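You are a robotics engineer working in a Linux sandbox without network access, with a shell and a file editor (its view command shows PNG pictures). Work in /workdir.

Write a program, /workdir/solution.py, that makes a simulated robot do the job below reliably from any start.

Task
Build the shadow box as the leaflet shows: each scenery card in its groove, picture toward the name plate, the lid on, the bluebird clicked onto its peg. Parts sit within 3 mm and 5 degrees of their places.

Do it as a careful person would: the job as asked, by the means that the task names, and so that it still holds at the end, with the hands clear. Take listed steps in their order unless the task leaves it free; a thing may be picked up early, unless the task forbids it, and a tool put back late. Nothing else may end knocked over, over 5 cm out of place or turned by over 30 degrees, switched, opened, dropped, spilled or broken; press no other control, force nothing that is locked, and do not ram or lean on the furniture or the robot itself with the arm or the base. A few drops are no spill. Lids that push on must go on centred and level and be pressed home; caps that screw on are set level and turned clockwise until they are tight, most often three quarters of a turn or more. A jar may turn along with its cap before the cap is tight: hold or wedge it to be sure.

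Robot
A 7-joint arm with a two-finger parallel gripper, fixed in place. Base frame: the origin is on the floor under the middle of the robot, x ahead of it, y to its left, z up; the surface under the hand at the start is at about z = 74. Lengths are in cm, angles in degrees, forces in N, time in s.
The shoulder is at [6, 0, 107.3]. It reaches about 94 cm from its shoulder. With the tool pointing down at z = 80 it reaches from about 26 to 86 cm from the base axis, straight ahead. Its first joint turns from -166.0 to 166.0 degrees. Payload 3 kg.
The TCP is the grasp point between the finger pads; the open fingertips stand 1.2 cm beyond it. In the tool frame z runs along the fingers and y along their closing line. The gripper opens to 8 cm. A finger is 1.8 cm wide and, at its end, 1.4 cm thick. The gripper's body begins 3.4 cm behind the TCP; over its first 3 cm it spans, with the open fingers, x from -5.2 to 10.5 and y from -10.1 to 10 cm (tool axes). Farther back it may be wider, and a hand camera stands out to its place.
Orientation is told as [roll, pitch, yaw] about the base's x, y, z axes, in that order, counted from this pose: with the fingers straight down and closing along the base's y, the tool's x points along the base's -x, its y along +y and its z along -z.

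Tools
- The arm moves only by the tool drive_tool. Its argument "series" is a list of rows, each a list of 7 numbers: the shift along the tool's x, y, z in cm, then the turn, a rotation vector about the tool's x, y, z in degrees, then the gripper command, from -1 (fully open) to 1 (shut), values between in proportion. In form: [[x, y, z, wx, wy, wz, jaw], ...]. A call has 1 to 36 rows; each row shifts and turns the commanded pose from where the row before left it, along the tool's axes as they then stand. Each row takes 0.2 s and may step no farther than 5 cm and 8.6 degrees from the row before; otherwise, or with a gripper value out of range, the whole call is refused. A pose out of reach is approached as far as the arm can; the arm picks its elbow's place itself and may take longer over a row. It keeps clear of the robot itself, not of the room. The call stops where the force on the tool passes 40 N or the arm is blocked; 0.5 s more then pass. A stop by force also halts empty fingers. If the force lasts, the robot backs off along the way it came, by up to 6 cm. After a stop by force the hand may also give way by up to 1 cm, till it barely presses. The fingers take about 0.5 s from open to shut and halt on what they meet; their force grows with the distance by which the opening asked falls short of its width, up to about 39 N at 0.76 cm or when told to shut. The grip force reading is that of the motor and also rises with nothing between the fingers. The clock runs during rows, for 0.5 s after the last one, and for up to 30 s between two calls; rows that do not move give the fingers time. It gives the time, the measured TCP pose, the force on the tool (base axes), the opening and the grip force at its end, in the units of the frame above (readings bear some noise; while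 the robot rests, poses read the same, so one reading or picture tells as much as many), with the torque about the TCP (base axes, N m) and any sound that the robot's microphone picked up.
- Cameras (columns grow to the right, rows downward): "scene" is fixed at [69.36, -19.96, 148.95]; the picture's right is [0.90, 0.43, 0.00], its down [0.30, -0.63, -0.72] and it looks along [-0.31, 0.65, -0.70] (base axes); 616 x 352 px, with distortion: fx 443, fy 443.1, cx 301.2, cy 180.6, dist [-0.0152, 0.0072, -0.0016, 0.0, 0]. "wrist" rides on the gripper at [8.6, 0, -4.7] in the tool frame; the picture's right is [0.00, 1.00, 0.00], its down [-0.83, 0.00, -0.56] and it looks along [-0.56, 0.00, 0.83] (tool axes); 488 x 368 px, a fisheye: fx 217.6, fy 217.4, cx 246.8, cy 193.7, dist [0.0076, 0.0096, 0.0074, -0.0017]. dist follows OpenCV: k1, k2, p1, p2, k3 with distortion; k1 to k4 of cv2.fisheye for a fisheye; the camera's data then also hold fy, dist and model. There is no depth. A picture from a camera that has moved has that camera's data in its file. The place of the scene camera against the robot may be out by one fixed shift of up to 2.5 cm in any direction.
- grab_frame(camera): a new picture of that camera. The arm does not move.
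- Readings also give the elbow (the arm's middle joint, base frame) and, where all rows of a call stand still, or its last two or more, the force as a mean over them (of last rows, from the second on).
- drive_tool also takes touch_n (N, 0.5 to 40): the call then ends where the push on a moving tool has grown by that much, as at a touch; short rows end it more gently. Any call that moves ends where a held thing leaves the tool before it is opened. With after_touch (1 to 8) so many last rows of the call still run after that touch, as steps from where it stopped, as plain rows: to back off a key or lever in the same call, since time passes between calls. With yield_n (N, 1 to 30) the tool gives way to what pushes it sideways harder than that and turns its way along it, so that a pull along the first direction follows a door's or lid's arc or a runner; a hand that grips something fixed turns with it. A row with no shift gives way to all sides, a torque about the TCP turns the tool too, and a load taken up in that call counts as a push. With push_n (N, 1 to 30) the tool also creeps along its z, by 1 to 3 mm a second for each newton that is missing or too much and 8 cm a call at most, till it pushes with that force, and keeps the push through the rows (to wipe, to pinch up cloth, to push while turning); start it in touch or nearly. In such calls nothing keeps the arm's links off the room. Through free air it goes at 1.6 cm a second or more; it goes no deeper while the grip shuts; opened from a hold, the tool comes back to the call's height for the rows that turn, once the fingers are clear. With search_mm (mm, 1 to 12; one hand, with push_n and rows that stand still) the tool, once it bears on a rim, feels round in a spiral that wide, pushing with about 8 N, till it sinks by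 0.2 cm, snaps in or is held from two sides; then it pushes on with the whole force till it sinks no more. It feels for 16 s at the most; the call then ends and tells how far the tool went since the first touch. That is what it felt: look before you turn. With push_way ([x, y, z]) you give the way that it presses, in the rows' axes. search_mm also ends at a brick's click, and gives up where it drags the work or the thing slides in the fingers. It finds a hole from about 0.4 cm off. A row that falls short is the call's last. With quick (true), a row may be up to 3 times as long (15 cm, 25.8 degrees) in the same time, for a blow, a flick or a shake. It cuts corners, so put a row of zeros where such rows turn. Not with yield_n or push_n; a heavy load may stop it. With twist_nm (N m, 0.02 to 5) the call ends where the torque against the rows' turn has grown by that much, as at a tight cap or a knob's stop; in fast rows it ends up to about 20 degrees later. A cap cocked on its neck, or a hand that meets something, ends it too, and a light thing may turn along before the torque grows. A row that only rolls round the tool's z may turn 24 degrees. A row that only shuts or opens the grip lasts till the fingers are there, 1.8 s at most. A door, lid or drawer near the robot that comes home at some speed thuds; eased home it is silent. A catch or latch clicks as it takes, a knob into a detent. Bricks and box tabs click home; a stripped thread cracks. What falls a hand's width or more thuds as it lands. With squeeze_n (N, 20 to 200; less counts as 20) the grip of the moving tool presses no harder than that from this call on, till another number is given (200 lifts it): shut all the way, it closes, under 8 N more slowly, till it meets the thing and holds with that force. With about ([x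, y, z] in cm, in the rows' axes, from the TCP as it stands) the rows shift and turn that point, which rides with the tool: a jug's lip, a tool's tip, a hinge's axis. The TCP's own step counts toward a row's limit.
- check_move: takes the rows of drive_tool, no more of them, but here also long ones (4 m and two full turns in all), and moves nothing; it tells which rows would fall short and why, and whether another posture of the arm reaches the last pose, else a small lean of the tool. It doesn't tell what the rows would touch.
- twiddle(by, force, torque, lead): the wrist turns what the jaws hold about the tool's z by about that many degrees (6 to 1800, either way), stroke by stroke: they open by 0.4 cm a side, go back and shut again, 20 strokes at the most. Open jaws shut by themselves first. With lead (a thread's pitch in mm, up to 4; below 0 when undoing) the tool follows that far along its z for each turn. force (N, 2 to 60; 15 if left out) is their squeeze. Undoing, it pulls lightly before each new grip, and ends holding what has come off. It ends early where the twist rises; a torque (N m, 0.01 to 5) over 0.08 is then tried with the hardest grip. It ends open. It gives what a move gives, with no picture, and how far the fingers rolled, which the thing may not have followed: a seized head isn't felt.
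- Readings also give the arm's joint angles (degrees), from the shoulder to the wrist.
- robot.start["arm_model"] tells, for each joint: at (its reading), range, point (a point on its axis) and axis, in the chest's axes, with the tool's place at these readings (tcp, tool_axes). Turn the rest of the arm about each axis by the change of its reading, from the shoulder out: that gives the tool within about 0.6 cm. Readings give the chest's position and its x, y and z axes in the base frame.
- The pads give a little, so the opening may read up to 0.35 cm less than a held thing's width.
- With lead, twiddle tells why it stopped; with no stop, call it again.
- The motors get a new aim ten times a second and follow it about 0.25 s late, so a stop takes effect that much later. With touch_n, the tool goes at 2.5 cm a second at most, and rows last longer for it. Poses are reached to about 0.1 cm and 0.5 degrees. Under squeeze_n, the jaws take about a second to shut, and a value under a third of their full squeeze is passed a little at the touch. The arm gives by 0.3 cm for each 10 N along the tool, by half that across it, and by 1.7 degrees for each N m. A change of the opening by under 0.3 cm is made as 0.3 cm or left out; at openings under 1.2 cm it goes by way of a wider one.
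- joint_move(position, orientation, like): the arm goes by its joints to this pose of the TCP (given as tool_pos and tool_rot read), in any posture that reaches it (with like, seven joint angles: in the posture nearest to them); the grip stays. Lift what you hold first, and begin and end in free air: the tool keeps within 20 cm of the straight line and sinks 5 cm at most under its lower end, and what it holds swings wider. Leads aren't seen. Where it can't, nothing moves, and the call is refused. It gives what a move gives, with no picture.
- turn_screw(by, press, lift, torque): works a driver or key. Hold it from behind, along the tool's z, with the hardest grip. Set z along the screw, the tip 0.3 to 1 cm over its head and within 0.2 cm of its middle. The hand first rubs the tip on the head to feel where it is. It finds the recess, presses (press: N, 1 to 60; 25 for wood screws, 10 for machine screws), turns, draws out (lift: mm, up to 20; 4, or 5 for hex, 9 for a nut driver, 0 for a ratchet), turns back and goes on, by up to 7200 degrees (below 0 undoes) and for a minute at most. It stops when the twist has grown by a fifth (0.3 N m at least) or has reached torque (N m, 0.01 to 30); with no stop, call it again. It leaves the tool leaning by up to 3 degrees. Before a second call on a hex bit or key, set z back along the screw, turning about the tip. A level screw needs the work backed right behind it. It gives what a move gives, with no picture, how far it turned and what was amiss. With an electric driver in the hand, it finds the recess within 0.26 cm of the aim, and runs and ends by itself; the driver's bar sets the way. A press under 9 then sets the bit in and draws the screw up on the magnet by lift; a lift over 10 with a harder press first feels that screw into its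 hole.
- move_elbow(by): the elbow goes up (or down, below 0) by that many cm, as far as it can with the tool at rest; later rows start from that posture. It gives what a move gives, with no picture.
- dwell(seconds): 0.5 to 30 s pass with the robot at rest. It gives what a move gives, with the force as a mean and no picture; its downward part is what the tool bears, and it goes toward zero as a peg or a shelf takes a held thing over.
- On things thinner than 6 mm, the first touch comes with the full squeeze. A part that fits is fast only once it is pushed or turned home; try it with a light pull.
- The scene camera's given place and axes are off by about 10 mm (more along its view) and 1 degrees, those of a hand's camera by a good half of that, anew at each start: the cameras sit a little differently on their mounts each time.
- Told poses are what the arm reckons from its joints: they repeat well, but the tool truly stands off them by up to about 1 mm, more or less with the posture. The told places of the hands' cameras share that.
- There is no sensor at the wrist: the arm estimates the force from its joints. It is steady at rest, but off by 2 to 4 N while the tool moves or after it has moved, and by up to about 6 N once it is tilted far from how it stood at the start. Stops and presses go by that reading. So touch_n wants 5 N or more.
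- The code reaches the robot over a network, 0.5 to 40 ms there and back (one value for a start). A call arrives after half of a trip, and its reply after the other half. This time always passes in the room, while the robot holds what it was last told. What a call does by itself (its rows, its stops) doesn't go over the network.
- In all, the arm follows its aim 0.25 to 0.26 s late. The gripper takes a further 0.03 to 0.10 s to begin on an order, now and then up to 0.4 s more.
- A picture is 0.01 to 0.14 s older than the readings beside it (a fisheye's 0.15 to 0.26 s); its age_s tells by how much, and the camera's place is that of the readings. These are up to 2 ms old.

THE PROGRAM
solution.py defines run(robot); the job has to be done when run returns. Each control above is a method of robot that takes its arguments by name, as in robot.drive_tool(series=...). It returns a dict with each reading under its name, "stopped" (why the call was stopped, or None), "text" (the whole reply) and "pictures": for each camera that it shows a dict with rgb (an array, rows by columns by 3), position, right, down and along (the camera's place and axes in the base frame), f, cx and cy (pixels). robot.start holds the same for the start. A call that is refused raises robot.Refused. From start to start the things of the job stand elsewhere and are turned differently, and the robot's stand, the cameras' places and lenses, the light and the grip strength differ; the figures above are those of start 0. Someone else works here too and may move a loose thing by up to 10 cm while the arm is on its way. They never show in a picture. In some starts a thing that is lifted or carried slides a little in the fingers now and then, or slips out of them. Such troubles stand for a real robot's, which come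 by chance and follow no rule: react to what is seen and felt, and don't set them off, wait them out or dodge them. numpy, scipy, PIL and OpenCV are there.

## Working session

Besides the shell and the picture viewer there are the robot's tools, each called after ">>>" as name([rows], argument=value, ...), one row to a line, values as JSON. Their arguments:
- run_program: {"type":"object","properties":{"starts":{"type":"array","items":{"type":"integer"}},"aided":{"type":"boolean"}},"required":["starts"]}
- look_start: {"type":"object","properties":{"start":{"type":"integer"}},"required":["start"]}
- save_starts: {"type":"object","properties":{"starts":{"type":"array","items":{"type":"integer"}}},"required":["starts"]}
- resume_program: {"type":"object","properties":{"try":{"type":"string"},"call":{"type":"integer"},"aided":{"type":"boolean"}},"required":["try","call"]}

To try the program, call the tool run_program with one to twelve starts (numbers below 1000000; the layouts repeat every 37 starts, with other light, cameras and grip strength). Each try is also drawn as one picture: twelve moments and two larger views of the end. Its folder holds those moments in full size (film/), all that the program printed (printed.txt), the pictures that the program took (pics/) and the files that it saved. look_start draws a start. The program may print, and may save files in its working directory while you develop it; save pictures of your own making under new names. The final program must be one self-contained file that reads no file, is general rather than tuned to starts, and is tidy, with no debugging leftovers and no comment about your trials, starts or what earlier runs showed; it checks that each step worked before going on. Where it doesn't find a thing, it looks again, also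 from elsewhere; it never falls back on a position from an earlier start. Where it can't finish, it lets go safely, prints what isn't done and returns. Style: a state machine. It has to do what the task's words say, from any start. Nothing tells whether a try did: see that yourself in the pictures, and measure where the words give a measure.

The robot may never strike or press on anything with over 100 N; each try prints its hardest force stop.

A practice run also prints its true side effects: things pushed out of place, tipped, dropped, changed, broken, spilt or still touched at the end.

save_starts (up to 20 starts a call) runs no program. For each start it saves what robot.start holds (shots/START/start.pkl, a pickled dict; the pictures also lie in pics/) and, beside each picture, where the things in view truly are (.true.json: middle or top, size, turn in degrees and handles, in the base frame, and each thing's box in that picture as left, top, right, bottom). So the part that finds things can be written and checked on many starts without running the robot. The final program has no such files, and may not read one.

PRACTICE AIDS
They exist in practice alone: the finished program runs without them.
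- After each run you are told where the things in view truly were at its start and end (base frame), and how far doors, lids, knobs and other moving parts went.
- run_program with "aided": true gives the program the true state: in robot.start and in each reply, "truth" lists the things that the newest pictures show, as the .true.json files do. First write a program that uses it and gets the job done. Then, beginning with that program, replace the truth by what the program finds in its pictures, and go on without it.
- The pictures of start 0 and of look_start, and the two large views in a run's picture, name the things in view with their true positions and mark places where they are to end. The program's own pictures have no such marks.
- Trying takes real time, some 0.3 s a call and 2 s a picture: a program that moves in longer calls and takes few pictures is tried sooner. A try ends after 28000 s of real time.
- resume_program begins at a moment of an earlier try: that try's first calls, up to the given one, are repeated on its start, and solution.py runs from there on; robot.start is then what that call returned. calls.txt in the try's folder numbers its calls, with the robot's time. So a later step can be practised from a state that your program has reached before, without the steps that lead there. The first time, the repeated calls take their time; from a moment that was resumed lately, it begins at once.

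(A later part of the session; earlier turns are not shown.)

```bash
cd /workdir && cat src/60_arm* src/70_bench*
```

```text
# ---------------------------------------------------------------- the arm


class Setback(Exception):
    """A step did not work as it should."""


class Arm:
    """Moves of the tool. Each is planned from the measured pose, which takes out steady errors."""

    WRIST_BACK, WRIST_ASIDE, STRETCH = 20.7, 8.8, 71.2
    ROLL_MIDDLE, ROLL_PLAY = -45.0, 168.0

    def __init__(self, robot):
        self.robot = robot
        self.sounds, self.from_camera = [], []
        self.note(robot.start)
        self.jaw = float(np.clip(1 - self.width / 4, -1, 1))
        self.shoulder = np.add(robot.start["chest position"], robot.start["arm_model"]["point"][0])

    def note(self, reading):
        turned = Rotation.from_euler("xyz", reading["tool_rot"], degrees=True).as_matrix()
        self.reading, self.tool, self.width = reading, pose(reading["tool_pos"], turned @ DOWN), reading["width"]
        self.sounds.append(str(reading.get("heard", "")))

    def steady(self, camera):
        """The told pose of the wrist camera bears less noise than the tool's own reading."""
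        self.from_camera.append(difference(camera, self.tool))
        self.tool = camera @ nudge(np.mean(self.from_camera, axis=0))

    # ---- reach

    def azimuth(self, point):
        return np.degrees(np.arctan2(point[1] - self.shoulder[1], point[0] - self.shoulder[0]))

    def stretch(self, T):
        """How far the wrist is from the shoulder at this pose of the tool."""
        x, y, z = apply(inverse(T), self.shoulder) + (0, 0, self.WRIST_BACK)
        return np.hypot(np.hypot(x, y) - self.WRIST_ASIDE, z)

    def roll(self, T):
        """About how far the last joint is from the middle of its range at this pose."""
        x, y, _ = apply(inverse(T), self.shoulder)
        return wrap(np.degrees(np.arctan2(-y, x)) - self.ROLL_MIDDLE)

    def reaches(self, *poses):
        return all(self.stretch(T) < self.STRETCH and abs(self.roll(T)) < self.ROLL_PLAY for T in poses)

    def manages(self, poses):
        """Asks the robot whether it can follow these poses from where it is."""
        rows = self.rows_through(poses[::-(len(poses) // 36 + 1)][::-1])
        return "every row is in reach" in self.robot.check_move(series=rows)["text"]

    # ---- paths

    def axes_at(self, point, spin, tilt):
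        """Tool axes by their spin and their tilt from straight down, as the shoulder faces the point."""
        return rotation((0, 0, self.azimuth(point))) @ rotation(tilt) @ rotation((0, 0, -spin)) @ DOWN

    def spin_and_tilt(self, T):
        """The reverse of axes_at; of the spins a full turn apart, the one that the last joint allows."""
        local = rotation((0, 0, -self.azimuth(T[:3, 3]))) @ T[:3, :3] @ DOWN
        _, _, z, w = Rotation.from_matrix(local).as_quat()
        joint = self.reading["joint angles"][6] if T is self.tool else self.ROLL_MIDDLE + self.roll(T)
        spin = joint + wrap(-2 * np.degrees(np.arctan2(z, w)) - joint)
        return np.r_[spin, rotation_vector(local @ rotation((0, 0, spin)))]

    def route(self, start, target, clearance, hull):
        """Up until the hull's points (in tool axes) are over the clearance, across, and down to the target."""
        first, last = (np.r_[T[:3, 3], self.spin_and_tilt(T)] for T in (start, target))
        count = int(max(norm((last - first)[:3]) / 3.5, norm((last - first)[3:]) / 7)) + 2
        across = [pose(s[:3], self.axes_at(s[:3], s[3], s[4:])) for s in np.linspace(first, last, count)]
        level = clearance - min((hull @ T[2, :3]).min() for T in across)
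        for T, height in zip(across, np.linspace(max(first[2], level), max(last[2], level), count)):
            T[2, 3] = height
        return self.lines(start, [*across, target])

    @staticmethod
    def lines(start, targets, step=3.8, swing=8.2):
        """Poses a row apart on the straight lines from the start through the targets."""
        poses = [start]
        for target in targets:
            begin = poses[-1]
            way, spin = target[:3, 3] - begin[:3, 3], difference(begin, target)[3:]
            count = int(np.ceil(max(norm(way) / step, norm(spin) / swing) - 1e-6))
            poses += [pose(begin[:3, 3] + way * t / count, begin[:3, :3] @ rotation(spin * t / count))
                      for t in range(1, count + 1)]
        return poses[1:] or [start]

    def slid(self, target, point=(0, 0, 0)):
        """The present orientation, placed so that a point (in tool axes) is where the target would put it."""
        return pose(apply(target, point) - apply(self.tool, point)) @ self.tool

    def gaze(self, point, distance, spin=0.0, sideways=0.0, outward=0.0):
        """A tool pose in reach from which the wrist camera sees the point."""
        for more in range(0, 45, 5):
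            axes = self.axes_at(point, spin, (sideways, -outward - more, 0))
            T = pose(point - axes @ (CAMERA_PLACE + distance * SIGHT_LINE), axes)
            if self.stretch(T) < self.STRETCH - 2.5:
                break
        return T

    # ---- moves

    def still(self, count):
        return [[0.0] * 6 + [self.jaw]] * count

    def rows_through(self, poses):
        return [[*map(float, difference(a, b)), self.jaw] for a, b in zip([self.tool, *poses], poses)]

    def drive(self, rows, **options):
        """Sends the rows; tells whether a touch that was asked for ended them."""
        for first in range(0, len(rows), 36):
            self.note(self.robot.drive_tool(series=rows[first:first + 36], **options))
            stopped = self.reading["stopped"]
            if stopped and "as much as was asked" in stopped:
                return True
            if stopped or "out of reach" in self.reading["text"]:
                raise Setback(stopped or "a pose is out of reach")
        return False

    def follow(self, poses):
        self.drive(self.rows_through(poses) + self.still(2))
        miss = difference(poses[-1], self.tool)
        if norm(miss[:3]) > 1.5 or norm(miss[3:]) > 4:
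            raise Setback("the arm fell short of its aim")

    def move(self, *targets, step=3.8):
        self.follow(self.lines(self.tool, targets, step))

    def rise(self, height):
        """Gently for the first stretch, where the fingers or their load are still among things."""
        gentle = self.lines(self.tool, [shift(z=min(height, 2)) @ self.tool], 0.7)
        self.follow(gentle + self.lines(gentle[-1], [shift(z=height) @ self.tool], 2.5))

    def feel(self, *targets, force=8.0, step=0.5):
        """Goes straight to the targets unless something is in the way; tells whether something is.

        The force is only an estimate, so a touch counts when it comes twice at one place.
        """
        before = None
        for _ in range(4):
            if not self.drive(self.rows_through(self.lines(self.tool, targets, step)), touch_n=force):
                return False
            if before is not None and norm(difference(before, self.tool)[:3]) < 0.25:
                break
            before, targets = self.tool, targets[-1:]
        return True

    def press(self, force):
        """Presses straight down with about this force."""
        below = shift(z=-0.8 - 0.04 * force) @ self.tool
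        self.drive(self.rows_through(self.lines(self.tool, [below], 0.12)), touch_n=force)

    def seek(self, millimetres):
        """Feels round for the opening under the load, and eases off again."""
        down = [float(v) for v in -self.tool[2, :3]]
        self.note(self.robot.drive_tool(series=self.still(10), push_n=9, search_mm=millimetres, push_way=down))
        self.drive(self.rows_through([shift(z=0.25) @ self.tool]) + self.still(2))

    def grip(self, opening):
        self.jaw = float(1 - opening / 4)
        self.drive(self.still(5))


# ---------------------------------------------------------------- finding the things


def colours_at(views, points, screens=()):
    """The colours of those of the points that the views show."""
    seen = [view.sample(view.pixels(points[view.shows(points, screens)])) for view in views]
    return np.vstack([np.zeros((0, 3)), *seen])


def bird_paint(rgb):
    """Masks of what looks like the bird's blue and like its orange."""
    red, blue, _ = np.moveaxis(tint(rgb), -1, 0)
    return (blue - red > 0.55) & (blue > 0.2), (red > 0.45) & (blue < -0.3) & (rgb[..., 0] > 110)


def face_costs(card, views, screens=()):
    """How unlike each of the cards this one looks: as it is taken to stand, and turned round."""
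    costs = np.zeros((2, len(CARDS)))
    for face, side in enumerate((-1, 1)):
        band = apply(card, grid(np.arange(-5.5, 5.6, 0.5), side * 0.12, (9.0, 9.25, 9.5)))
        ways = [apply(inverse(card), view.eye) - (0, 0, CARD_HEIGHT) for view in views]
        facing = [view for view, way in zip(views, ways) if side * way[1] > 0.25 * norm(way)]
        colours = colours_at(facing, band, screens)
        if len(colours) > 10:
            seen = np.median(colours, axis=0)
            costs[face] += [unlikeness(seen, CARD_COLOURS[colour]) for colour in CARDS]
            costs[1 - face] += unlikeness(seen, CARD_BACK)
    return costs


def plate_forward(frame, views):
    """Of the frame's two possible ways round, the one with the name plate where wood and brass show."""
    def plate_likeness(place):
        points = apply(place, grid(np.arange(-5.5, 5.6, 0.5), (-9.9, -9.5, -9.1), 1.25))
        colours = colours_at(views, points, [(FRAME_BULK[:1], place)])
        likeness = unlikeness(colours, MAT) - np.minimum(unlikeness(colours, BRASS), unlikeness(colours, WALNUT))
        return np.sum(likeness) / (len(colours) + 10)

    return max((frame, frame @ turn(z=180)), key=plate_likeness)


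class Bench:
    """What is known of the things on the table, and the ways of looking for them."""

    def __init__(self, robot, arm):
        self.robot, self.arm = robot, arm
        self.gains, self.mount = np.ones(3), np.eye(4)
        self.board = self.frame = self.lid = self.bird = None
        self.waiting = {}  # colour: pose on the board, of the cards that are in their stands
        self.placed = []  # the parts that are built in
        self.load, self.held = [], np.eye(4)  # the solids in the hand, and their pose in the tool's axes

    # ---- getting about

    def obstacles(self, *but):
        things = {colour: ([card_solid(colour)], self.board @ place) for colour, place in self.waiting.items()}
        things.update(stands=(STAND_BULK, self.board), frame=(FRAME_BULK, self.frame),
                      lid=(LID_BULK, self.lid), bird=(BIRD_BULK, self.bird))
        return [thing for name, thing in things.items() if name not in but and thing[1] is not None]

    def room(self, solids, place, *but):
        """The least gap between these solids and the known things."""
        return min(gap(solids, place, *thing) for thing in [*self.obstacles(*but), (KEEP_OUT, self.board)])

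    def route(self, start, target):
        tops = [apply(place, corners_of(solids))[:, 2].max() for solids, place in self.obstacles()]
        hull = np.vstack([corners_of(whole_hand(8)), (0, 0, 3), *(apply(self.held, s.corners) for s in self.load)])
        return self.arm.route(start, target, max(self.board[2, 3] + FRAME_HEIGHT, *tops) + 2.5, hull)

    def go(self, target):
        """Takes the hand and its load to the target, over everything."""
        self.arm.follow(self.route(self.arm.tool, target))

    def can_go(self, *targets):
        starts = [self.arm.tool, *targets]
        return self.arm.manages([T for start, target in zip(starts, targets) for T in self.route(start, target)])

    def mat_spots(self, margin):
        """Places on the mat that are this far inside its edges."""
        x, y = BOARD_LENGTH / 2 - margin, BOARD_WIDTH / 2 - margin
        return [self.board @ pose(point) for point in grid(np.linspace(-x, x, 19), np.linspace(-y, y, 5), 0)]

    # ---- pictures

    def look(self):
        view = View(self.robot.grab_frame(camera="wrist")["pictures"]["wrist"], self.gains)
        self.arm.steady(view.told)
        view.mount, tool = self.mount, self.arm.tool
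        view.screens = [(finger_solids(self.arm.width, 0.3) + palm_solids(0.3), tool), (self.load, tool @ self.held)]
        return view

    def look_from(self, target):
        self.go(target)
        return self.look()

    def overview(self, spin):
        spots = list(apply(self.board, [(x, 0, 0) for x in (-26, 0, 26)]))
        if norm(spots[0] - self.arm.tool[:3, 3]) > norm(spots[2] - self.arm.tool[:3, 3]):
            spots.reverse()
        return [self.look_from(self.arm.gaze(spot, 38, spin)) for spot in spots]

    def sweep(self):
        """Pictures of the table to either side of the hand, and one from the fixed camera."""
        views = [View(self.robot.grab_frame(camera="scene")["pictures"]["scene"], self.gains)]
        first = pose(self.robot.start["tool_pos"]) @ shift(z=6)
        for sideways in (-30, 30):
            views.append(self.look_from(first @ pose(axes=self.arm.axes_at(first[:3, 3], 0, (sideways, -20, 0)))))
        return views

    def balance(self, views):
        """Sets the colour gains so that the mat looks as it should."""
        colours = colours_at(views, apply(self.board, grid(np.arange(-40, 41), np.arange(-14, 15), 0)))
        blue = tint(colours) @ (-1, 1, 0)
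        gains = MAT / np.median(colours[blue > np.median(blue)], axis=0)
        self.gains = self.gains * gains
        for view in views:
            view.rgb *= np.float32(gains)

    # ---- the board and the cards

    def find_board(self, views):
        rough = search_board(views)
        best = best_of(fit(BOARD, rough @ turn(z=flip), views, (2, 2, 0.01, 0.01, 0.01, 3), (10, 7, 5, 3, 2))
                       for flip in (0, 180))
        if best.score < 0.2:
            raise Setback("the board is not in sight")
        self.board = best.pose

    def track_board(self, views):
        seen = fit(BOARD, self.board, views, (1, 1, 0.1, 0.1, 0.1, 2), (8, 5, 3, 2, 2), self.obstacles("stands"))
        self.board = upright(seen.pose)

    def sort_cards(self, stands):
        """Tells by their colours which card is in which of these stands."""
        cards = [self.board @ stand for stand in stands]
        middle = np.mean([card[:3, 3] for card in cards], axis=0) + (0, 0, CARD_HEIGHT)
        views = [self.look_from(self.arm.gaze(middle, 30, 0, 0, 25))]
        screens = [([card_solid(CARDS[0])], card) for card in cards]
        costs = np.array([face_costs(card, views, screens).min(0) for card in cards])[:, -len(cards):]
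        self.waiting = {CARDS[-len(cards):][k]: stands[row] for row, k in zip(*linear_sum_assignment(costs))}

    # ---- the frame

    def groove(self, colour):
        return self.frame @ shift(0, GROOVES[CARDS.index(colour)], FRAME_FLOOR)

    def fit_frame(self, start, views, leeway=(1, 1, 0.5, 0.5, 0.5, 4)):
        """The grooves repeat, so fits that start a groove further on compete with the plain one."""
        FRAME.cover = ROUGH_FRAME.cover = [card_solid(colour, y, FRAME_FLOOR)
                                           for colour, y in zip(CARDS, GROOVES) if colour in self.placed]
        screens = self.obstacles("frame", "stands", "lid", "bird")
        best = best_of(fit(ROUGH_FRAME, start @ shift(y=y), views, leeway, (6, 4, 2), screens) for y in (0, -2.4, 2.4))
        return fit(FRAME, best.pose, views, leeway, (3, 2, 2), screens)

    def search_frame(self, views):
        starts = search_outline(FRAME, FRAME_HEIGHT, views, self.board, 45, 20, 4)
        best = best_of(self.fit_frame(start, views) for start in starts)
        if best.score < 0.35:
            raise Setback("the frame is not in sight")
        self.frame = upright(plate_forward(best.pose, views))

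    def calibrate(self):
        """Looks at the frame from several sides to learn how the camera sits on the hand."""
        views = []
        for angles in ((0, 0, 0), (45, 20, 0), (45, -20, 0), (-45, 0, 20), (-135, -20, 0), (-135, 20, 0)):
            views.append(self.look_from(self.arm.gaze(apply(self.frame, (0, 0, 7)), 24, *angles)))
            single = self.fit_frame(self.frame, views[-1:])
            if single.score < 0.5 or norm(difference(self.frame, single.pose)[:3]) > 2.5:
                raise Setback("the frame is not where it was")
            joint = fit(FRAME, self.frame if len(views) > 1 else single.pose, views, (1, 1, 0.5, 0.3, 0.3, 3),
                        (10, 6, 4, 2, 2), self.obstacles("frame", "stands", "lid", "bird"), (0.7,) * 6)
            self.frame, self.mount = joint.pose, views[0].mount
        if joint.score < 0.65:
            raise Setback("the views of the frame do not agree")
        self.frame = upright(plate_forward(self.frame, views))

    def track_frame(self, view):
        """Brings the frame's pose up to date from a close view."""
        seen = self.fit_frame(self.frame, [view], (1, 1, 0.1, 0.03, 0.03, 4))
        if seen.score < 0.55 or norm(difference(self.frame, seen.pose)[:3]) > 1.0:
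            raise Setback("the frame is not where it was")
        self.frame = upright(seen.pose)

    # ---- the lid

    def search_lid(self, views, heights):
        """Looks for the lid at these heights above the board."""
        screens = self.obstacles("lid", "bird", "stands", "frame")
        best = best_of(fit(LID, start, views, (1, 1, 0.5, 3, 3, 4), (6, 4, 3, 2), screens + self.screens_at(height))
                       for height in heights
                       for start in search_outline(LID, LID_TOP, views, self.board @ shift(z=height), 55, 22, 4,
                                                   screens + self.screens_at(height)))
        if best.score < 0.45:
            raise Setback("the lid is not in sight")
        self.lid = best.pose

    def screens_at(self, height):
        return [(FRAME_BULK, self.frame)] if height < FRAME_HEIGHT / 2 else []

    def track_lid(self, view):
        screens = self.screens_at(self.lid[2, 3] - self.board[2, 3])
        if "bird" in self.placed:
            screens = [(BIRD_BULK, self.bird)]
        seen = fit(LID, self.lid, [view], (1, 1, 0.5, 3, 3, 4), (8, 5, 3, 2, 2), screens)
        if seen.score < 0.55:
            raise Setback("the lid is not where it was")
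        self.lid = seen.pose

    def frame_under_lid(self):
        """The pose of the frame that goes with the lid's, turned as little as may be from what it was."""
        frame = upright(self.lid) @ shift(z=-LID_SEAT)
        return max((frame, frame @ turn(z=180)), key=lambda T: T[:3, 0] @ self.frame[:3, 0])

    # ---- the bird

    def bird_spots(self, views):
        """Places on the table where blue and orange paint lie side by side, the likeliest first."""
        plan = Plan(self.board @ shift(z=1), 62, 27, 0.25)
        total, weight = 0, 1e-6
        for view in views:
            rgb, seen = plan.picture(view, self.obstacles("bird", "stands", "lid"))
            seen = cv2.erode(np.uint8(seen), np.ones((7, 7))).astype(bool) & (plan.ys < BOARD_WIDTH / 2 + 4)[:, None]
            blue, orange = (cv2.GaussianBlur(np.float32(seen & mask), None, 5) for mask in bird_paint(rgb))
            trust = seen / np.sum((plan.points - view.eye) ** 2, -1)
            total, weight = total + trust * blue * np.sqrt(orange + 0.002), weight + trust
        return [spot[:3, 3] for spot in peaks((total / weight)[None], plan, np.zeros(1), 3, 6.0)]

    def fit_bird(self, spot, views):
        """The pose of the bird near this spot, lying on either side or standing."""
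        screens = self.obstacles("bird", "stands")
        normal, moment = np.zeros((3, 3)), np.zeros(3)
        for view in views:
            pixels = grid(np.arange(view.rgb.shape[1]), np.arange(view.rgb.shape[0]), 0)[:, :2]
            points = view.on_level(pixels[np.logical_or(*bird_paint(view.rgb)).ravel()], spot[2] + 0.7)
            points = points[np.linalg.norm(points - spot, axis=1) < 5]
            points = points[view.shows(points, screens)]
            if len(points) < 100:
                return Sighting(pose(spot), 0.0, 0)
            ray = unit(points.mean(0) - view.eye)
            across = np.eye(3) - np.outer(ray, ray)
            normal, moment = normal + across, moment + across @ view.eye
        middle = np.linalg.solve(normal + 0.01 * np.eye(3), moment + 0.01 * spot)
        starts = [flat(*middle, yaw) @ turn(x=tilt) @ shift(z=-2.4) for yaw in range(0, 360, 20) for tilt in (99, -99, 0)]
        leeway = (0.5, 0.5, 0.5, 12, 12, 12)
        rough = sorted((fit(ROUGH_BIRD, start, views, leeway, (8, 5, 3), screens) for start in starts),
                       key=lambda s: -s.score)
        return best_of(fit(BIRD, s.pose, views, leeway, (5, 3, 2, 2), screens) for s in rough[:4])

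    def look_at_bird(self, spot):
        """Two close views from as far apart as the things round it allow."""
        tools = [self.arm.gaze(spot, 22, spin, sideways, outward)
                 for spin in (0, -45, -90, 45, -135) for sideways in (-15, 0, 15) for outward in (0, 15)]
        ring, back = spot + grid((-2.5, 2.5), (-2.5, 2.5), 0), inverse(self.frame)
        tools = [T for T in tools if self.arm.reaches(T) and self.room(whole_hand(8), T, "bird") > 2
                 and not hidden(FRAME_BULK[:1], apply(back @ T, CAMERA_PLACE), apply(back, ring)).any()]
        if not tools:
            return Sighting(pose(spot), 0.0, 0)
        pair = max(((a, b) for a in tools for b in tools), key=lambda pair: (
            min(norm(apply(pair[0], CAMERA_PLACE) - apply(pair[1], CAMERA_PLACE)), 14)
            - abs(self.arm.roll(pair[0]) - self.arm.roll(pair[1])) / 45
            - abs(self.arm.roll(pair[0]) - self.arm.roll(self.arm.tool)) / 90))
        return self.fit_bird(spot, [self.look_from(T) for T in pair])

    def search_bird(self, spots):
        for spot in spots:
            seen = self.look_at_bird(spot)
            if seen.score > 0.55:
                self.bird = seen.pose
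                return
        raise Setback("the bird is not in sight")
```

```bash
cd /workdir && cat src/80_job*
```

```text
# ---------------------------------------------------------------- grips

PARTS = (*CARDS, "lid", "bird")
CARD_GRIP = shift(z=CARD_HEIGHT - 0.6)
LID_GRIP = shift(z=2.65)
BIRD_GRIP = shift(z=2.5)

# On a card's upper edge, ever further from the plain grip: tip in the stand, way off centre, lean of the hand.
CARD_GRIPS = ((0, 0, 0), (0, 4, 12), (0, 4.5, 20), (0, 5.2, 32), (1.2, 5.4, 33), (2.2, 5.6, 34))


def plain_grip(spin):
    return CARD_GRIP @ turn(z=spin) @ FLIP


def centred(held):
    """A flat thing's pose in the tool's axes once the pads have centred it and turned it parallel to themselves."""
    x, z = (held[:3, k] * (1, 0, 1) for k in (0, 2))
    return pose(held[:3, 3] * (1, 0, 1), Rotation.from_matrix(np.c_[x, np.cross(z, x), z]).as_matrix())


def is_plain(held):
    """Whether a card hangs straight from the middle of its upper edge."""
    grip = apply(inverse(held), (0, 0, 0)) - CARD_GRIP[:3, 3]
    return lean_of(held @ FLIP) < 3 and abs(grip[0]) < 1.0 and abs(grip[2]) < 0.7


def lowest(solids, place):
    return apply(place, corners_of(solids))[:, 2].min()


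def resting(bird, held):
    """The held bird's pose, raised or lowered until it or a finger is just over level zero."""
    return shift(z=-min(lowest(BIRD.solids, bird) - 0.1, lowest(finger_solids(7.5), bird @ inverse(held)) - 0.2)) @ bird


def standing(held):
    """The most upright rest that the hand can give the bird, from which it rocks onto its base; or None."""
    for tilt in sorted(range(-20, 21, 2), key=abs):
        bird = resting(turn(x=tilt), held)
        tool = bird @ inverse(held)
        if lowest(PALM + WRIST, tool) > 0.6 and lean_of(tool @ FLIP) < 60:
            return bird
    return None


def bird_pinches(bird, board):
    """Ways to take the lying bird, as merit, tool pose, opening and the width that the fingers should meet.

    A hand that leans toward the head and pinches beak and tail can stand it up; any other can only move it.
    """
    along = unit(bird[:3, 0] * (1, 1, 0))
    head = np.cross(along, UP) * np.sign(np.cross(along, UP) @ bird[:3, 2])
    for middle, closing, toward, opening, widths in (((0, 0, BIRD_TIPS), along, head, 7.5, (4.0, 5.2)),
                                                     ((-0.3, 0, 1.5), head, along, 6.6, (2.4, 4.1))):
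        middle = apply(bird, middle)
        for lean, side in product((-30, -15, 0, 15, 22, 28, 36, 44), (1, -1)):
            down = -np.cos(np.radians(lean)) * UP - np.sin(np.radians(lean)) * toward
            axes = np.c_[np.cross(side * closing, down), side * closing, down]
            for height in np.arange(0.5, 1.6, 0.1):
                tool = pose(middle + height * UP, axes)
                if gap(finger_solids(opening) + finger_solids(widths[0]), tool, GROUND, board) > 0.17:
                    break
            overlap = BIRD_THICKNESS / 2 - height + np.abs(axes[2, ::2]) @ (0.9, 1.2)
            if overlap > 0.5 and lowest(PALM + WRIST, tool) > board[2, 3] + 0.6:
                rest = standing(inverse(tool) @ bird)
                merit = 2 * min(overlap, 1.1) + (-abs(lean) / 30 if rest is None else 6 - lean_of(rest) / 20)
                yield merit, tool, opening, widths


# ---------------------------------------------------------------- the job


class Job:
    """A state machine: each state is a method that returns the next one. A setback leads to recover."""

    TRIES = 7

    def __init__(self, robot):
        self.robot = robot
        self.arm = Arm(robot)
        self.bench = Bench(robot, self.arm)
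        self.surveyed = False
        self.setbacks = Counter()
        self.source = None  # where the tool took its load, the opening it came in with, and the load's width
        self.stand = None  # where on the board the card in the hand came from

    def run(self):
        state = self.survey
        while state:
            try:
                state = state()
            except (Setback, self.robot.Refused) as trouble:
                step = self.part if self.surveyed else "survey"
                print(f"{step}: {trouble}")
                self.setbacks[step] += 1
                state = None if state == self.give_up else self.recover if self.setbacks[step] < self.TRIES else self.give_up
        missing = [part for part in PARTS if part not in self.bench.placed]
        print("Not done: " + ", ".join(missing) if missing else "The shadow box is built.")

    @property
    def part(self):
        """The part whose turn it is."""
        return next((part for part in PARTS if part not in self.bench.placed), None)

    def next_step(self):
        holding = bool(self.bench.load)
        if self.part in CARDS:
            return self.slot_card if holding else self.pick_card
        if self.part == "lid":
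            return self.seat_lid if holding else self.pick_lid
        if self.part == "bird":
            return self.peg_bird if holding else self.find_bird
        return self.withdraw

    # ---- handling

    def shut_on(self, solids, place, opening, widths):
        """Shuts the fingers and checks that they meet the width of the thing."""
        arm, bench = self.arm, self.bench
        arm.grip(0)
        if not widths[0] < arm.width < widths[1]:
            arm.grip(opening)
            raise Setback("the fingers did not get hold")
        bench.load, bench.held = solids, inverse(arm.tool) @ place
        self.source = arm.tool, opening, arm.width

    def take(self, solids, place, tool, opening, widths):
        """Comes down to the tool pose with the fingers at this opening, and shuts them."""
        self.arm.jaw = 1 - opening / 4
        self.arm.move(shift(z=3) @ tool, step=1.5)
        if self.arm.feel(self.arm.slid(tool)):
            raise Setback("the fingers met something")
        self.shut_on(solids, place, opening, widths)

    def let_go(self, opening):
        self.arm.grip(opening)
        self.bench.load = []

    def refit_load(self, shape, view, leeway, least):
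        """Brings up to date how the load sits in the fingers."""
        view.screens = view.screens[:1]
        seen = fit(shape, self.arm.tool @ self.bench.held, [view], leeway, (10, 7, 5, 3, 2, 2))
        if seen.score > least:
            self.bench.held = inverse(self.arm.tool) @ seen.pose
        return seen.score > least

    # ---- finding things, at the start and after a setback

    def survey(self):
        bench = self.bench
        bench.mount, bench.frame, bench.lid, bench.bird, bench.waiting = np.eye(4), None, None, None, {}
        bench.board = search_board([View(picture) for picture in self.robot.start["pictures"].values()])
        if self.setbacks["survey"] > 1:
            bench.board = search_board(bench.sweep())
        views = bench.overview(self.fresh_spin("survey"))
        bench.find_board(views)
        bench.balance(views)
        bench.search_frame(views)
        bench.calibrate()
        for view in views:
            view.mount = bench.mount
        bench.track_board(views)
        bench.sort_cards([shift(x, y) for x, y in STANDS])
        self.surveyed = True
        bench.search_lid(views, [0])
        bench.bird = pose(bench.bird_spots(views)[0])
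        return self.next_step

    def fresh_spin(self, step):
        """Each new try looks from another side."""
        return (0, -45, -135, 45, -90)[self.setbacks[step] % 5]

    def recover(self):
        """Gets the hand clear, and finds everything anew."""
        arm, bench = self.arm, self.bench
        if bench.load and arm.width < 0.03:
            bench.load = []
            if self.part in CARDS:
                bench.waiting[self.part] = self.stand
        arm.rise(4)
        if not self.surveyed:
            return self.survey
        bench.go(shift(z=1) @ arm.tool)
        if not bench.load:
            arm.jaw = -1.0
        views = bench.overview(self.fresh_spin(self.part))
        bench.track_board(views)
        if "lid" in bench.placed:
            bench.search_lid(views, [LID_SEAT])
            bench.frame = plate_forward(bench.frame_under_lid(), views)
        else:
            bench.search_frame(views)
            if not (bench.load and self.part == "lid"):
                bench.search_lid(views, [0, LID_SEAT] if self.part == "lid" else [0])
        if self.part == "bird" and not bench.load:
            bench.search_bird(bench.bird_spots(views))
        elif self.part not in ("bird", None):
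            bench.bird = pose(bench.bird_spots(views)[0])
        return self.next_step

    def give_up(self):
        """Puts back what is in the hand."""
        if self.bench.load:
            tool, opening, _ = self.source
            self.bench.go(shift(z=3) @ tool)
            self.arm.feel(tool, step=0.3)
            self.let_go(opening)
        return self.withdraw()

    def withdraw(self):
        self.arm.rise(6)
        self.bench.go(shift(z=1) @ self.arm.tool)
        return None

    # ---- the cards

    def choose_card_grip(self, card):
        """The plainest grip that is in reach: how the fingers tip the card, and the tool's pose on it."""
        arm, bench = self.arm, self.bench
        near, groove = np.sign(apply(inverse(card), arm.shoulder)), bench.groove(self.part)
        spins = sorted((0, 180), key=lambda spin: max(abs(arm.roll(T @ plain_grip(spin))) for T in (card, groove)))
        for (tip, offset, lean), spin in product(CARD_GRIPS, spins):
            tipped = turn(x=-near[1] * tip)
            grip = shift(x=near[0] * offset) @ CARD_GRIP @ turn(y=near[0] * lean) @ turn(z=spin) @ FLIP
            tool = card @ tipped @ grip
            if (arm.reaches(tool, shift(z=14.5) @ tool) and bench.room(whole_hand(2.4), tool, self.part) > 0.55
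                    and bench.can_go(tool, shift(z=14.5) @ tool, groove @ plain_grip(spin))):
                return tipped, grip
        raise Setback("the card is out of reach")

    def pick_card(self):
        arm, bench, colour = self.arm, self.bench, self.part
        card = bench.board @ bench.waiting[colour]
        tipped, grip = self.choose_card_grip(card)
        near = np.sign(apply(inverse(card), arm.shoulder)[1])
        arm.jaw = -1.0
        views = [bench.look_from(card @ shift(y=near * 6.5, z=8) @ grip)]
        arm.move(card @ shift(y=near * 2.5, z=7) @ grip)
        views.append(bench.look())
        seen = fit(CARD_SHAPES[colour], card, views, (1, 0.1, 0.05, 3, 0.05, 1), (6, 4, 3, 2, 2),
                   bench.obstacles(colour, "stands"))
        if seen.score < 0.55:
            raise Setback("the card is not in its stand")
        costs = face_costs(seen.pose, views)[:, CARDS.index(colour):]
        print("COSTS", colour, costs.round(2).tolist())
        if costs[1, 0] < costs[0, 0] - 0.2:
            bench.waiting[colour] = bench.waiting[colour] @ turn(z=180)
            raise Setback("the card faces the other way")
        if costs[0, 0] > costs[0].min() + 0.1:
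            bench.sort_cards(list(bench.waiting.values()))
            raise Setback("another card is in this stand")
        card = upright(seen.pose) @ tipped
        self.take([card_solid(colour)], card, card @ grip, 2.4, (0.06, 0.4))
        bench.held = centred(bench.held)
        self.stand = bench.waiting.pop(colour)
        arm.move(card @ shift(z=2.2) @ inverse(card) @ arm.tool, step=0.5)
        return self.slot_card

    def regrip_card(self):
        """Stands the card on the mat, loose between the fingers, and takes it anew by the plain grip."""
        arm, bench = self.arm, self.bench
        plain = plain_grip(180 * (bench.held[0, 0] > 0))
        ends = arm.tool[:3, 3], bench.frame[:3, 3]

        def bother(spot):
            return sum(norm(spot[:3, 3] - end) for end in ends) / 10 + abs(arm.roll(spot @ plain)) / 60

        def suits(spot):
            tools = spot @ inverse(bench.held), spot @ plain
            return (np.all(np.abs(apply(inverse(bench.board) @ spot, corners_of(bench.load))[:, :2])
                           < (BOARD_LENGTH / 2 - 1, BOARD_WIDTH / 2 - 1))
                    and all(arm.stretch(T) < 66 and abs(arm.roll(T)) < 135 for T in tools)
                    and bench.room(bench.load, spot) > 2.5 and all(bench.room(whole_hand(1.3), T) > 1.5 for T in tools)
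                    and bench.can_go(tools[0]))

        spots = sorted((spot @ turn(z=yaw) for spot in bench.mat_spots(4) for yaw in range(0, 360, 30)), key=bother)
        spot = next(filter(suits, spots), None)
        if spot is None:
            raise Setback("there is no room to stand the card")
        bench.go(shift(z=3) @ spot @ inverse(bench.held))
        touched = arm.feel(shift(z=-4.5) @ arm.tool, step=0.3)
        spot = upright(arm.tool @ bench.held)
        if not touched or spot[2, 3] - bench.board[2, 3] > 2.2:
            raise Setback("the card does not stand on the mat")
        spot[2, 3] = bench.board[2, 3]
        source = self.source
        self.let_go(1.25)
        bench.waiting[self.part] = self.stand
        arm.move(spot @ plain, step=1)
        self.shut_on([card_solid(self.part)], spot, 1.25, (0.06, 0.4))
        bench.held, self.source = centred(bench.held), source
        del bench.waiting[self.part]
        return self.slot_card

    def slot_card(self):
        arm, bench, colour = self.arm, self.bench, self.part
        depth = FRAME_HEIGHT - FRAME_FLOOR

        def tool_for(height):
            return shift(z=height) @ bench.groove(colour) @ inverse(bench.held)

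        def height():
            return (arm.tool @ bench.held)[2, 3] - bench.groove(colour)[2, 3]

        if not is_plain(bench.held):
            return self.regrip_card
        view = bench.look_from(tool_for(depth + 3) @ shift(x=-4))
        bench.track_frame(view)
        view.screens = []
        seen = fit_held_card(view, arm.tool @ bench.held, colour)
        if seen.score > 0.5:
            bench.held = inverse(arm.tool) @ seen.pose
        if not is_plain(bench.held):
            return self.regrip_card
        arm.move(tool_for(depth + 1.8), step=2)
        bench.track_frame(bench.look())
        if arm.feel(*(arm.slid(tool_for(depth + z), bench.held[:3, 3]) for z in (1.5, -1.2)), force=10, step=0.25):
            arm.seek(3)
            if height() > depth - 1.0:
                raise Setback("the card does not go in")
        middle = apply(bench.held, (0, 0, CARD_HEIGHT / 2))
        if arm.feel(arm.slid(tool_for(0.1), middle), force=10) and height() > 2.0:
            arm.rise(depth + 1 - height())
            self.setbacks[colour] += 1
            return self.regrip_card if self.setbacks[colour] < self.TRIES else self.give_up
        self.let_go(1.25)
        bench.waiting[colour] = self.stand
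        arm.rise(7)
        return self.check_card

    def check_card(self):
        """Looks from the name plate's side for the card's picture, down in its groove."""
        arm, bench, colour = self.arm, self.bench, self.part
        above = arm.tool
        for forward in (6, 4, 8):
            arm.move(pose(-forward * bench.frame[:3, 1]) @ above)
            view, groove = bench.look(), bench.groove(colour)
            seen = fit(CARD_SHAPES[colour], groove, [view], (0.1, 0.05, 0.5, 0.3, 0.3, 0.3), (4, 3, 2),
                       [(FRAME.solids, bench.frame)])
            costs = face_costs(groove, [view])[:, CARDS.index(colour)]
            if seen.score > 0.5 and abs(difference(groove, seen.pose)[2]) < 0.4 and costs[0] < costs[1]:
                bench.placed.append(colour)
                del bench.waiting[colour]
                return self.next_step
        raise Setback("the card is not in its groove")

    # ---- the lid

    def lid_seat(self):
        """Of the two ways round that the held lid can go on, the one that suits the arm."""
        seats = [self.bench.frame @ shift(z=LID_SEAT) @ turn(z=flip) for flip in (0, 180)]
        return min(seats, key=lambda seat: abs(self.arm.roll(seat @ inverse(self.bench.held))))

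    def choose_lid_grip(self):
        """A grip on the lid's block, across or along it, and the opening and the width that go with it."""
        arm, bench = self.arm, self.bench
        choices = []
        for spin, lean in product((90, 270, 0, 180), (0, 14, -14, 26, -26)):
            grip = shift(z=abs(lean) / 70) @ LID_GRIP @ turn(z=spin) @ FLIP @ turn(y=lean)
            width, tool = 2.2 if spin % 180 else 4.8, bench.lid @ grip
            seats = [bench.frame @ shift(z=LID_SEAT + 8) @ turn(z=flip) @ grip for flip in (0, 180)]
            if arm.reaches(tool, shift(z=14.5) @ tool) and any(map(arm.reaches, seats)):
                room = min(bench.room(whole_hand(width + 2.4), shift(z=z) @ tool, "lid") for z in (0, 5))
                if room > 0.5:
                    choices.append((min(room, 2.5) - abs(arm.roll(tool)) / 200 - width / 5 - abs(lean) / 10, grip, width))
        if not choices:
            raise Setback("the lid is out of reach")
        return max(choices, key=lambda choice: choice[0])[1:]

    def pick_lid(self):
        arm, bench = self.arm, self.bench
        grip, width = self.choose_lid_grip()
        arm.jaw = -1.0
        bench.track_lid(bench.look_from(shift(z=13) @ bench.lid @ grip))
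        arm.move(shift(z=5) @ bench.lid @ grip, step=2)
        bench.track_lid(bench.look())
        self.take(LID.solids, bench.lid, bench.lid @ grip, width + 2.4, (width - 0.4, width + 0.3))
        bench.lid = None
        arm.rise(3)
        return self.seat_lid

    def seat_lid(self):
        arm, bench = self.arm, self.bench

        def tool_for(height):
            return shift(z=height) @ self.lid_seat() @ inverse(bench.held)

        def height():
            return (arm.tool @ bench.held)[2, 3] - self.lid_seat()[2, 3]

        bench.go(tool_for(8))
        for lower in (2.5, None):
            if not self.refit_load(LID, bench.look(), (0.5, 0.5, 0.5, 5, 5, 5), 0.5):
                raise Setback("the lid does not sit in the fingers as it did")
            bench.track_frame(bench.look())
            if lower:
                arm.move(tool_for(lower), step=2)
        arm.feel(*(arm.slid(tool_for(z), bench.held[:3, 3]) for z in (1.6, -1.0)), step=0.25)
        if height() > 0.4:
            arm.seek(4)
        if height() > 0.4:
            raise Setback("the lid does not go on")
        arm.press(20)
        self.let_go(arm.width + 2)
        arm.rise(9)
        bench.lid = self.lid_seat()
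        bench.track_lid(bench.look())
        miss = difference(self.lid_seat(), bench.lid)
        if abs(miss[2]) > 0.35 or norm(miss[3:5]) > 1.5:
            raise Setback("the lid is not level on the frame")
        bench.frame = bench.frame_under_lid()
        bench.placed.append("lid")
        return self.next_step

    # ---- the bird

    def find_bird(self):
        bench = self.bench
        self.arm.jaw = -1.0
        bench.search_bird([apply(bench.bird, (0, 0, 2)) if lean_of(bench.bird) > 1e-3 else bench.bird[:3, 3]])
        return self.pick_bird if lean_of(bench.bird) < 20 else self.pinch_bird

    def pinch_bird(self):
        arm, bench = self.arm, self.bench
        choices = []
        for merit, tool, opening, widths in bird_pinches(bench.bird, bench.board):
            room = min(bench.room(whole_hand(opening), shift(z=z) @ tool, "bird") for z in (0, 5, 10))
            if room > 0.7 and arm.reaches(tool, shift(z=15) @ tool):
                ease = -abs(arm.roll(tool)) / 150 - max(arm.stretch(tool) - 64, 0) / 4
                choices.append((merit + min(room, 3) / 2 + ease, tool, opening, widths))
        choices.sort(key=lambda choice: -choice[0])
        _, tool, opening, widths = next((c for c in choices[:8] if bench.can_go(c[1])), [None] * 4)
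        if tool is None:
            raise Setback("the bird is out of reach")
        seen = fit(BIRD, bench.bird, [bench.look_from(shift(z=5) @ tool)], (0.3, 0.3, 0.1, 3, 3, 3), (6, 4, 3, 2, 2),
                   bench.obstacles("bird"))
        if seen.score < 0.5:
            raise Setback("the bird is not where it was")
        self.take(BIRD.solids, bench.bird, tool, opening, widths)
        bench.bird = None
        arm.rise(4)
        return self.set_down_bird

    def set_down_bird(self):
        """Stands the bird on a free part of the mat, or, where this grip cannot, lays it there."""
        arm, bench = self.arm, self.bench
        self.refit_load(BIRD, bench.look(), (0.3, 0.3, 0.3, 8, 8, 8), 0.5)
        rest = standing(bench.held)
        if rest is None:
            bird = arm.tool @ bench.held
            rest = resting(turn(z=-yaw_of(bird)) @ pose(axes=bird[:3, :3]), bench.held)
        grip = rest @ inverse(bench.held)

        def bother(spot):
            crosswise = abs(np.cross(spot[:3, 0], unit(spot[:3, 3] - arm.shoulder))[2])
            return (5 * crosswise + abs(arm.roll(spot @ grip)) / 150 + abs(arm.stretch(spot @ grip) - 55) / 10
                    - min(norm(spot[:2, 3] - bench.frame[:2, 3]), 30) / 4)

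        def suits(spot):
            return (arm.reaches(spot @ grip) and bench.room(BIRD_BULK, spot) > 5
                    and bench.room(whole_hand(7.5), spot @ grip) > 1.5 and bench.can_go(spot @ grip))

        spots = sorted((spot @ turn(z=yaw) for spot in bench.mat_spots(8) for yaw in range(0, 360, 15)), key=bother)
        spot = next(filter(suits, spots), None)
        if spot is None:
            raise Setback("there is no room to set the bird down")
        bench.go(shift(z=3) @ spot @ grip)
        arm.feel(arm.slid(spot @ grip), step=0.3)
        if arm.tool[2, 3] - (spot @ grip)[2, 3] > 1.0:
            raise Setback("something is in the way on the mat")
        bench.bird = arm.tool @ bench.held
        self.let_go(7.5)
        arm.rise(5)
        self.setbacks["bird"] += 0.25
        return self.find_bird if self.setbacks["bird"] < self.TRIES else self.give_up

    def pick_bird(self):
        """Takes the standing bird from above by its flat sides."""
        arm, bench = self.arm, self.bench
        bird = upright(bench.bird)
        grips = [BIRD_GRIP @ turn(z=spin) @ FLIP for spin in (0, 180)]
        grip = min(grips, key=lambda g: max(100, *(abs(arm.roll(T @ g)) for T in (bird, bench.frame))))
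        if bench.room(whole_hand(4), bird @ grip, "bird") < 0.5:
            raise Setback("there is no room to take the bird")
        seen = fit(BIRD, bird, [bench.look_from(shift(z=5) @ bird @ grip)], (0.5, 0.5, 0.05, 0.1, 0.1, 5), (6, 4, 3, 2, 2))
        if seen.score < 0.5:
            raise Setback("the bird is not where it was")
        bird = upright(seen.pose)
        self.take(BIRD.solids, bird, bird @ grip, 4, (1.0, 1.7))
        bench.held, bench.bird = centred(bench.held), None
        arm.rise(3)
        return self.peg_bird

    def peg_bird(self):
        arm, bench = self.arm, self.bench

        def seat():
            return flat(*apply(bench.lid, (0, 0, LID_BLOCK)), yaw_of(bench.frame_under_lid()))

        def tool_for(height):
            return shift(z=height) @ seat() @ inverse(bench.held)

        def height():
            return (arm.tool @ bench.held)[2, 3] - seat()[2, 3]

        def clicked():
            return any("snap" in sound or "click" in sound for sound in arm.sounds)

        if lean_of(bench.held @ FLIP) > 15 or arm.width > 2:
            return self.set_down_bird
        bench.track_lid(bench.look_from(tool_for(7)))
        arm.move(tool_for(2.2), step=2)
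        view = bench.look()
        bench.track_lid(view)
        view.screens = view.screens[:1]
        fit(BIRD, arm.tool @ bench.held, [view], (0.2, 0.1, 0.2, 1, 3, 1), (6, 4, 3, 2, 2))
        arm.sounds.clear()
        arm.feel(*(arm.slid(tool_for(z), bench.held[:3, 3]) for z in (1.6, -0.6)), step=0.2)
        if not clicked() and height() > 0.65:
            arm.seek(4)
        if not clicked() and height() > 0.65:
            raise Setback("the socket does not find the peg")
        for force in (16, 24, 32):
            if not clicked():
                arm.press(force)
        if not clicked():
            raise Setback("the bird does not click")
        arm.press(8)
        self.let_go(4)
        arm.rise(8)
        bench.bird = seat()
        bench.placed.append("bird")
        return self.check_bird

    def check_bird(self):
        bench = self.bench
        view = bench.look_from(self.arm.gaze(apply(bench.bird, (0, 0, 2)), 18, self.arm.spin_and_tilt(self.arm.tool)[0] , 20))
        bench.track_lid(view)
        seen = fit(BIRD, bench.bird, [view], (0.3, 0.3, 0.3, 3, 3, 5), (6, 4, 3, 2, 2))
        return self.next_step


def run(robot):
    Job(robot).run()
```

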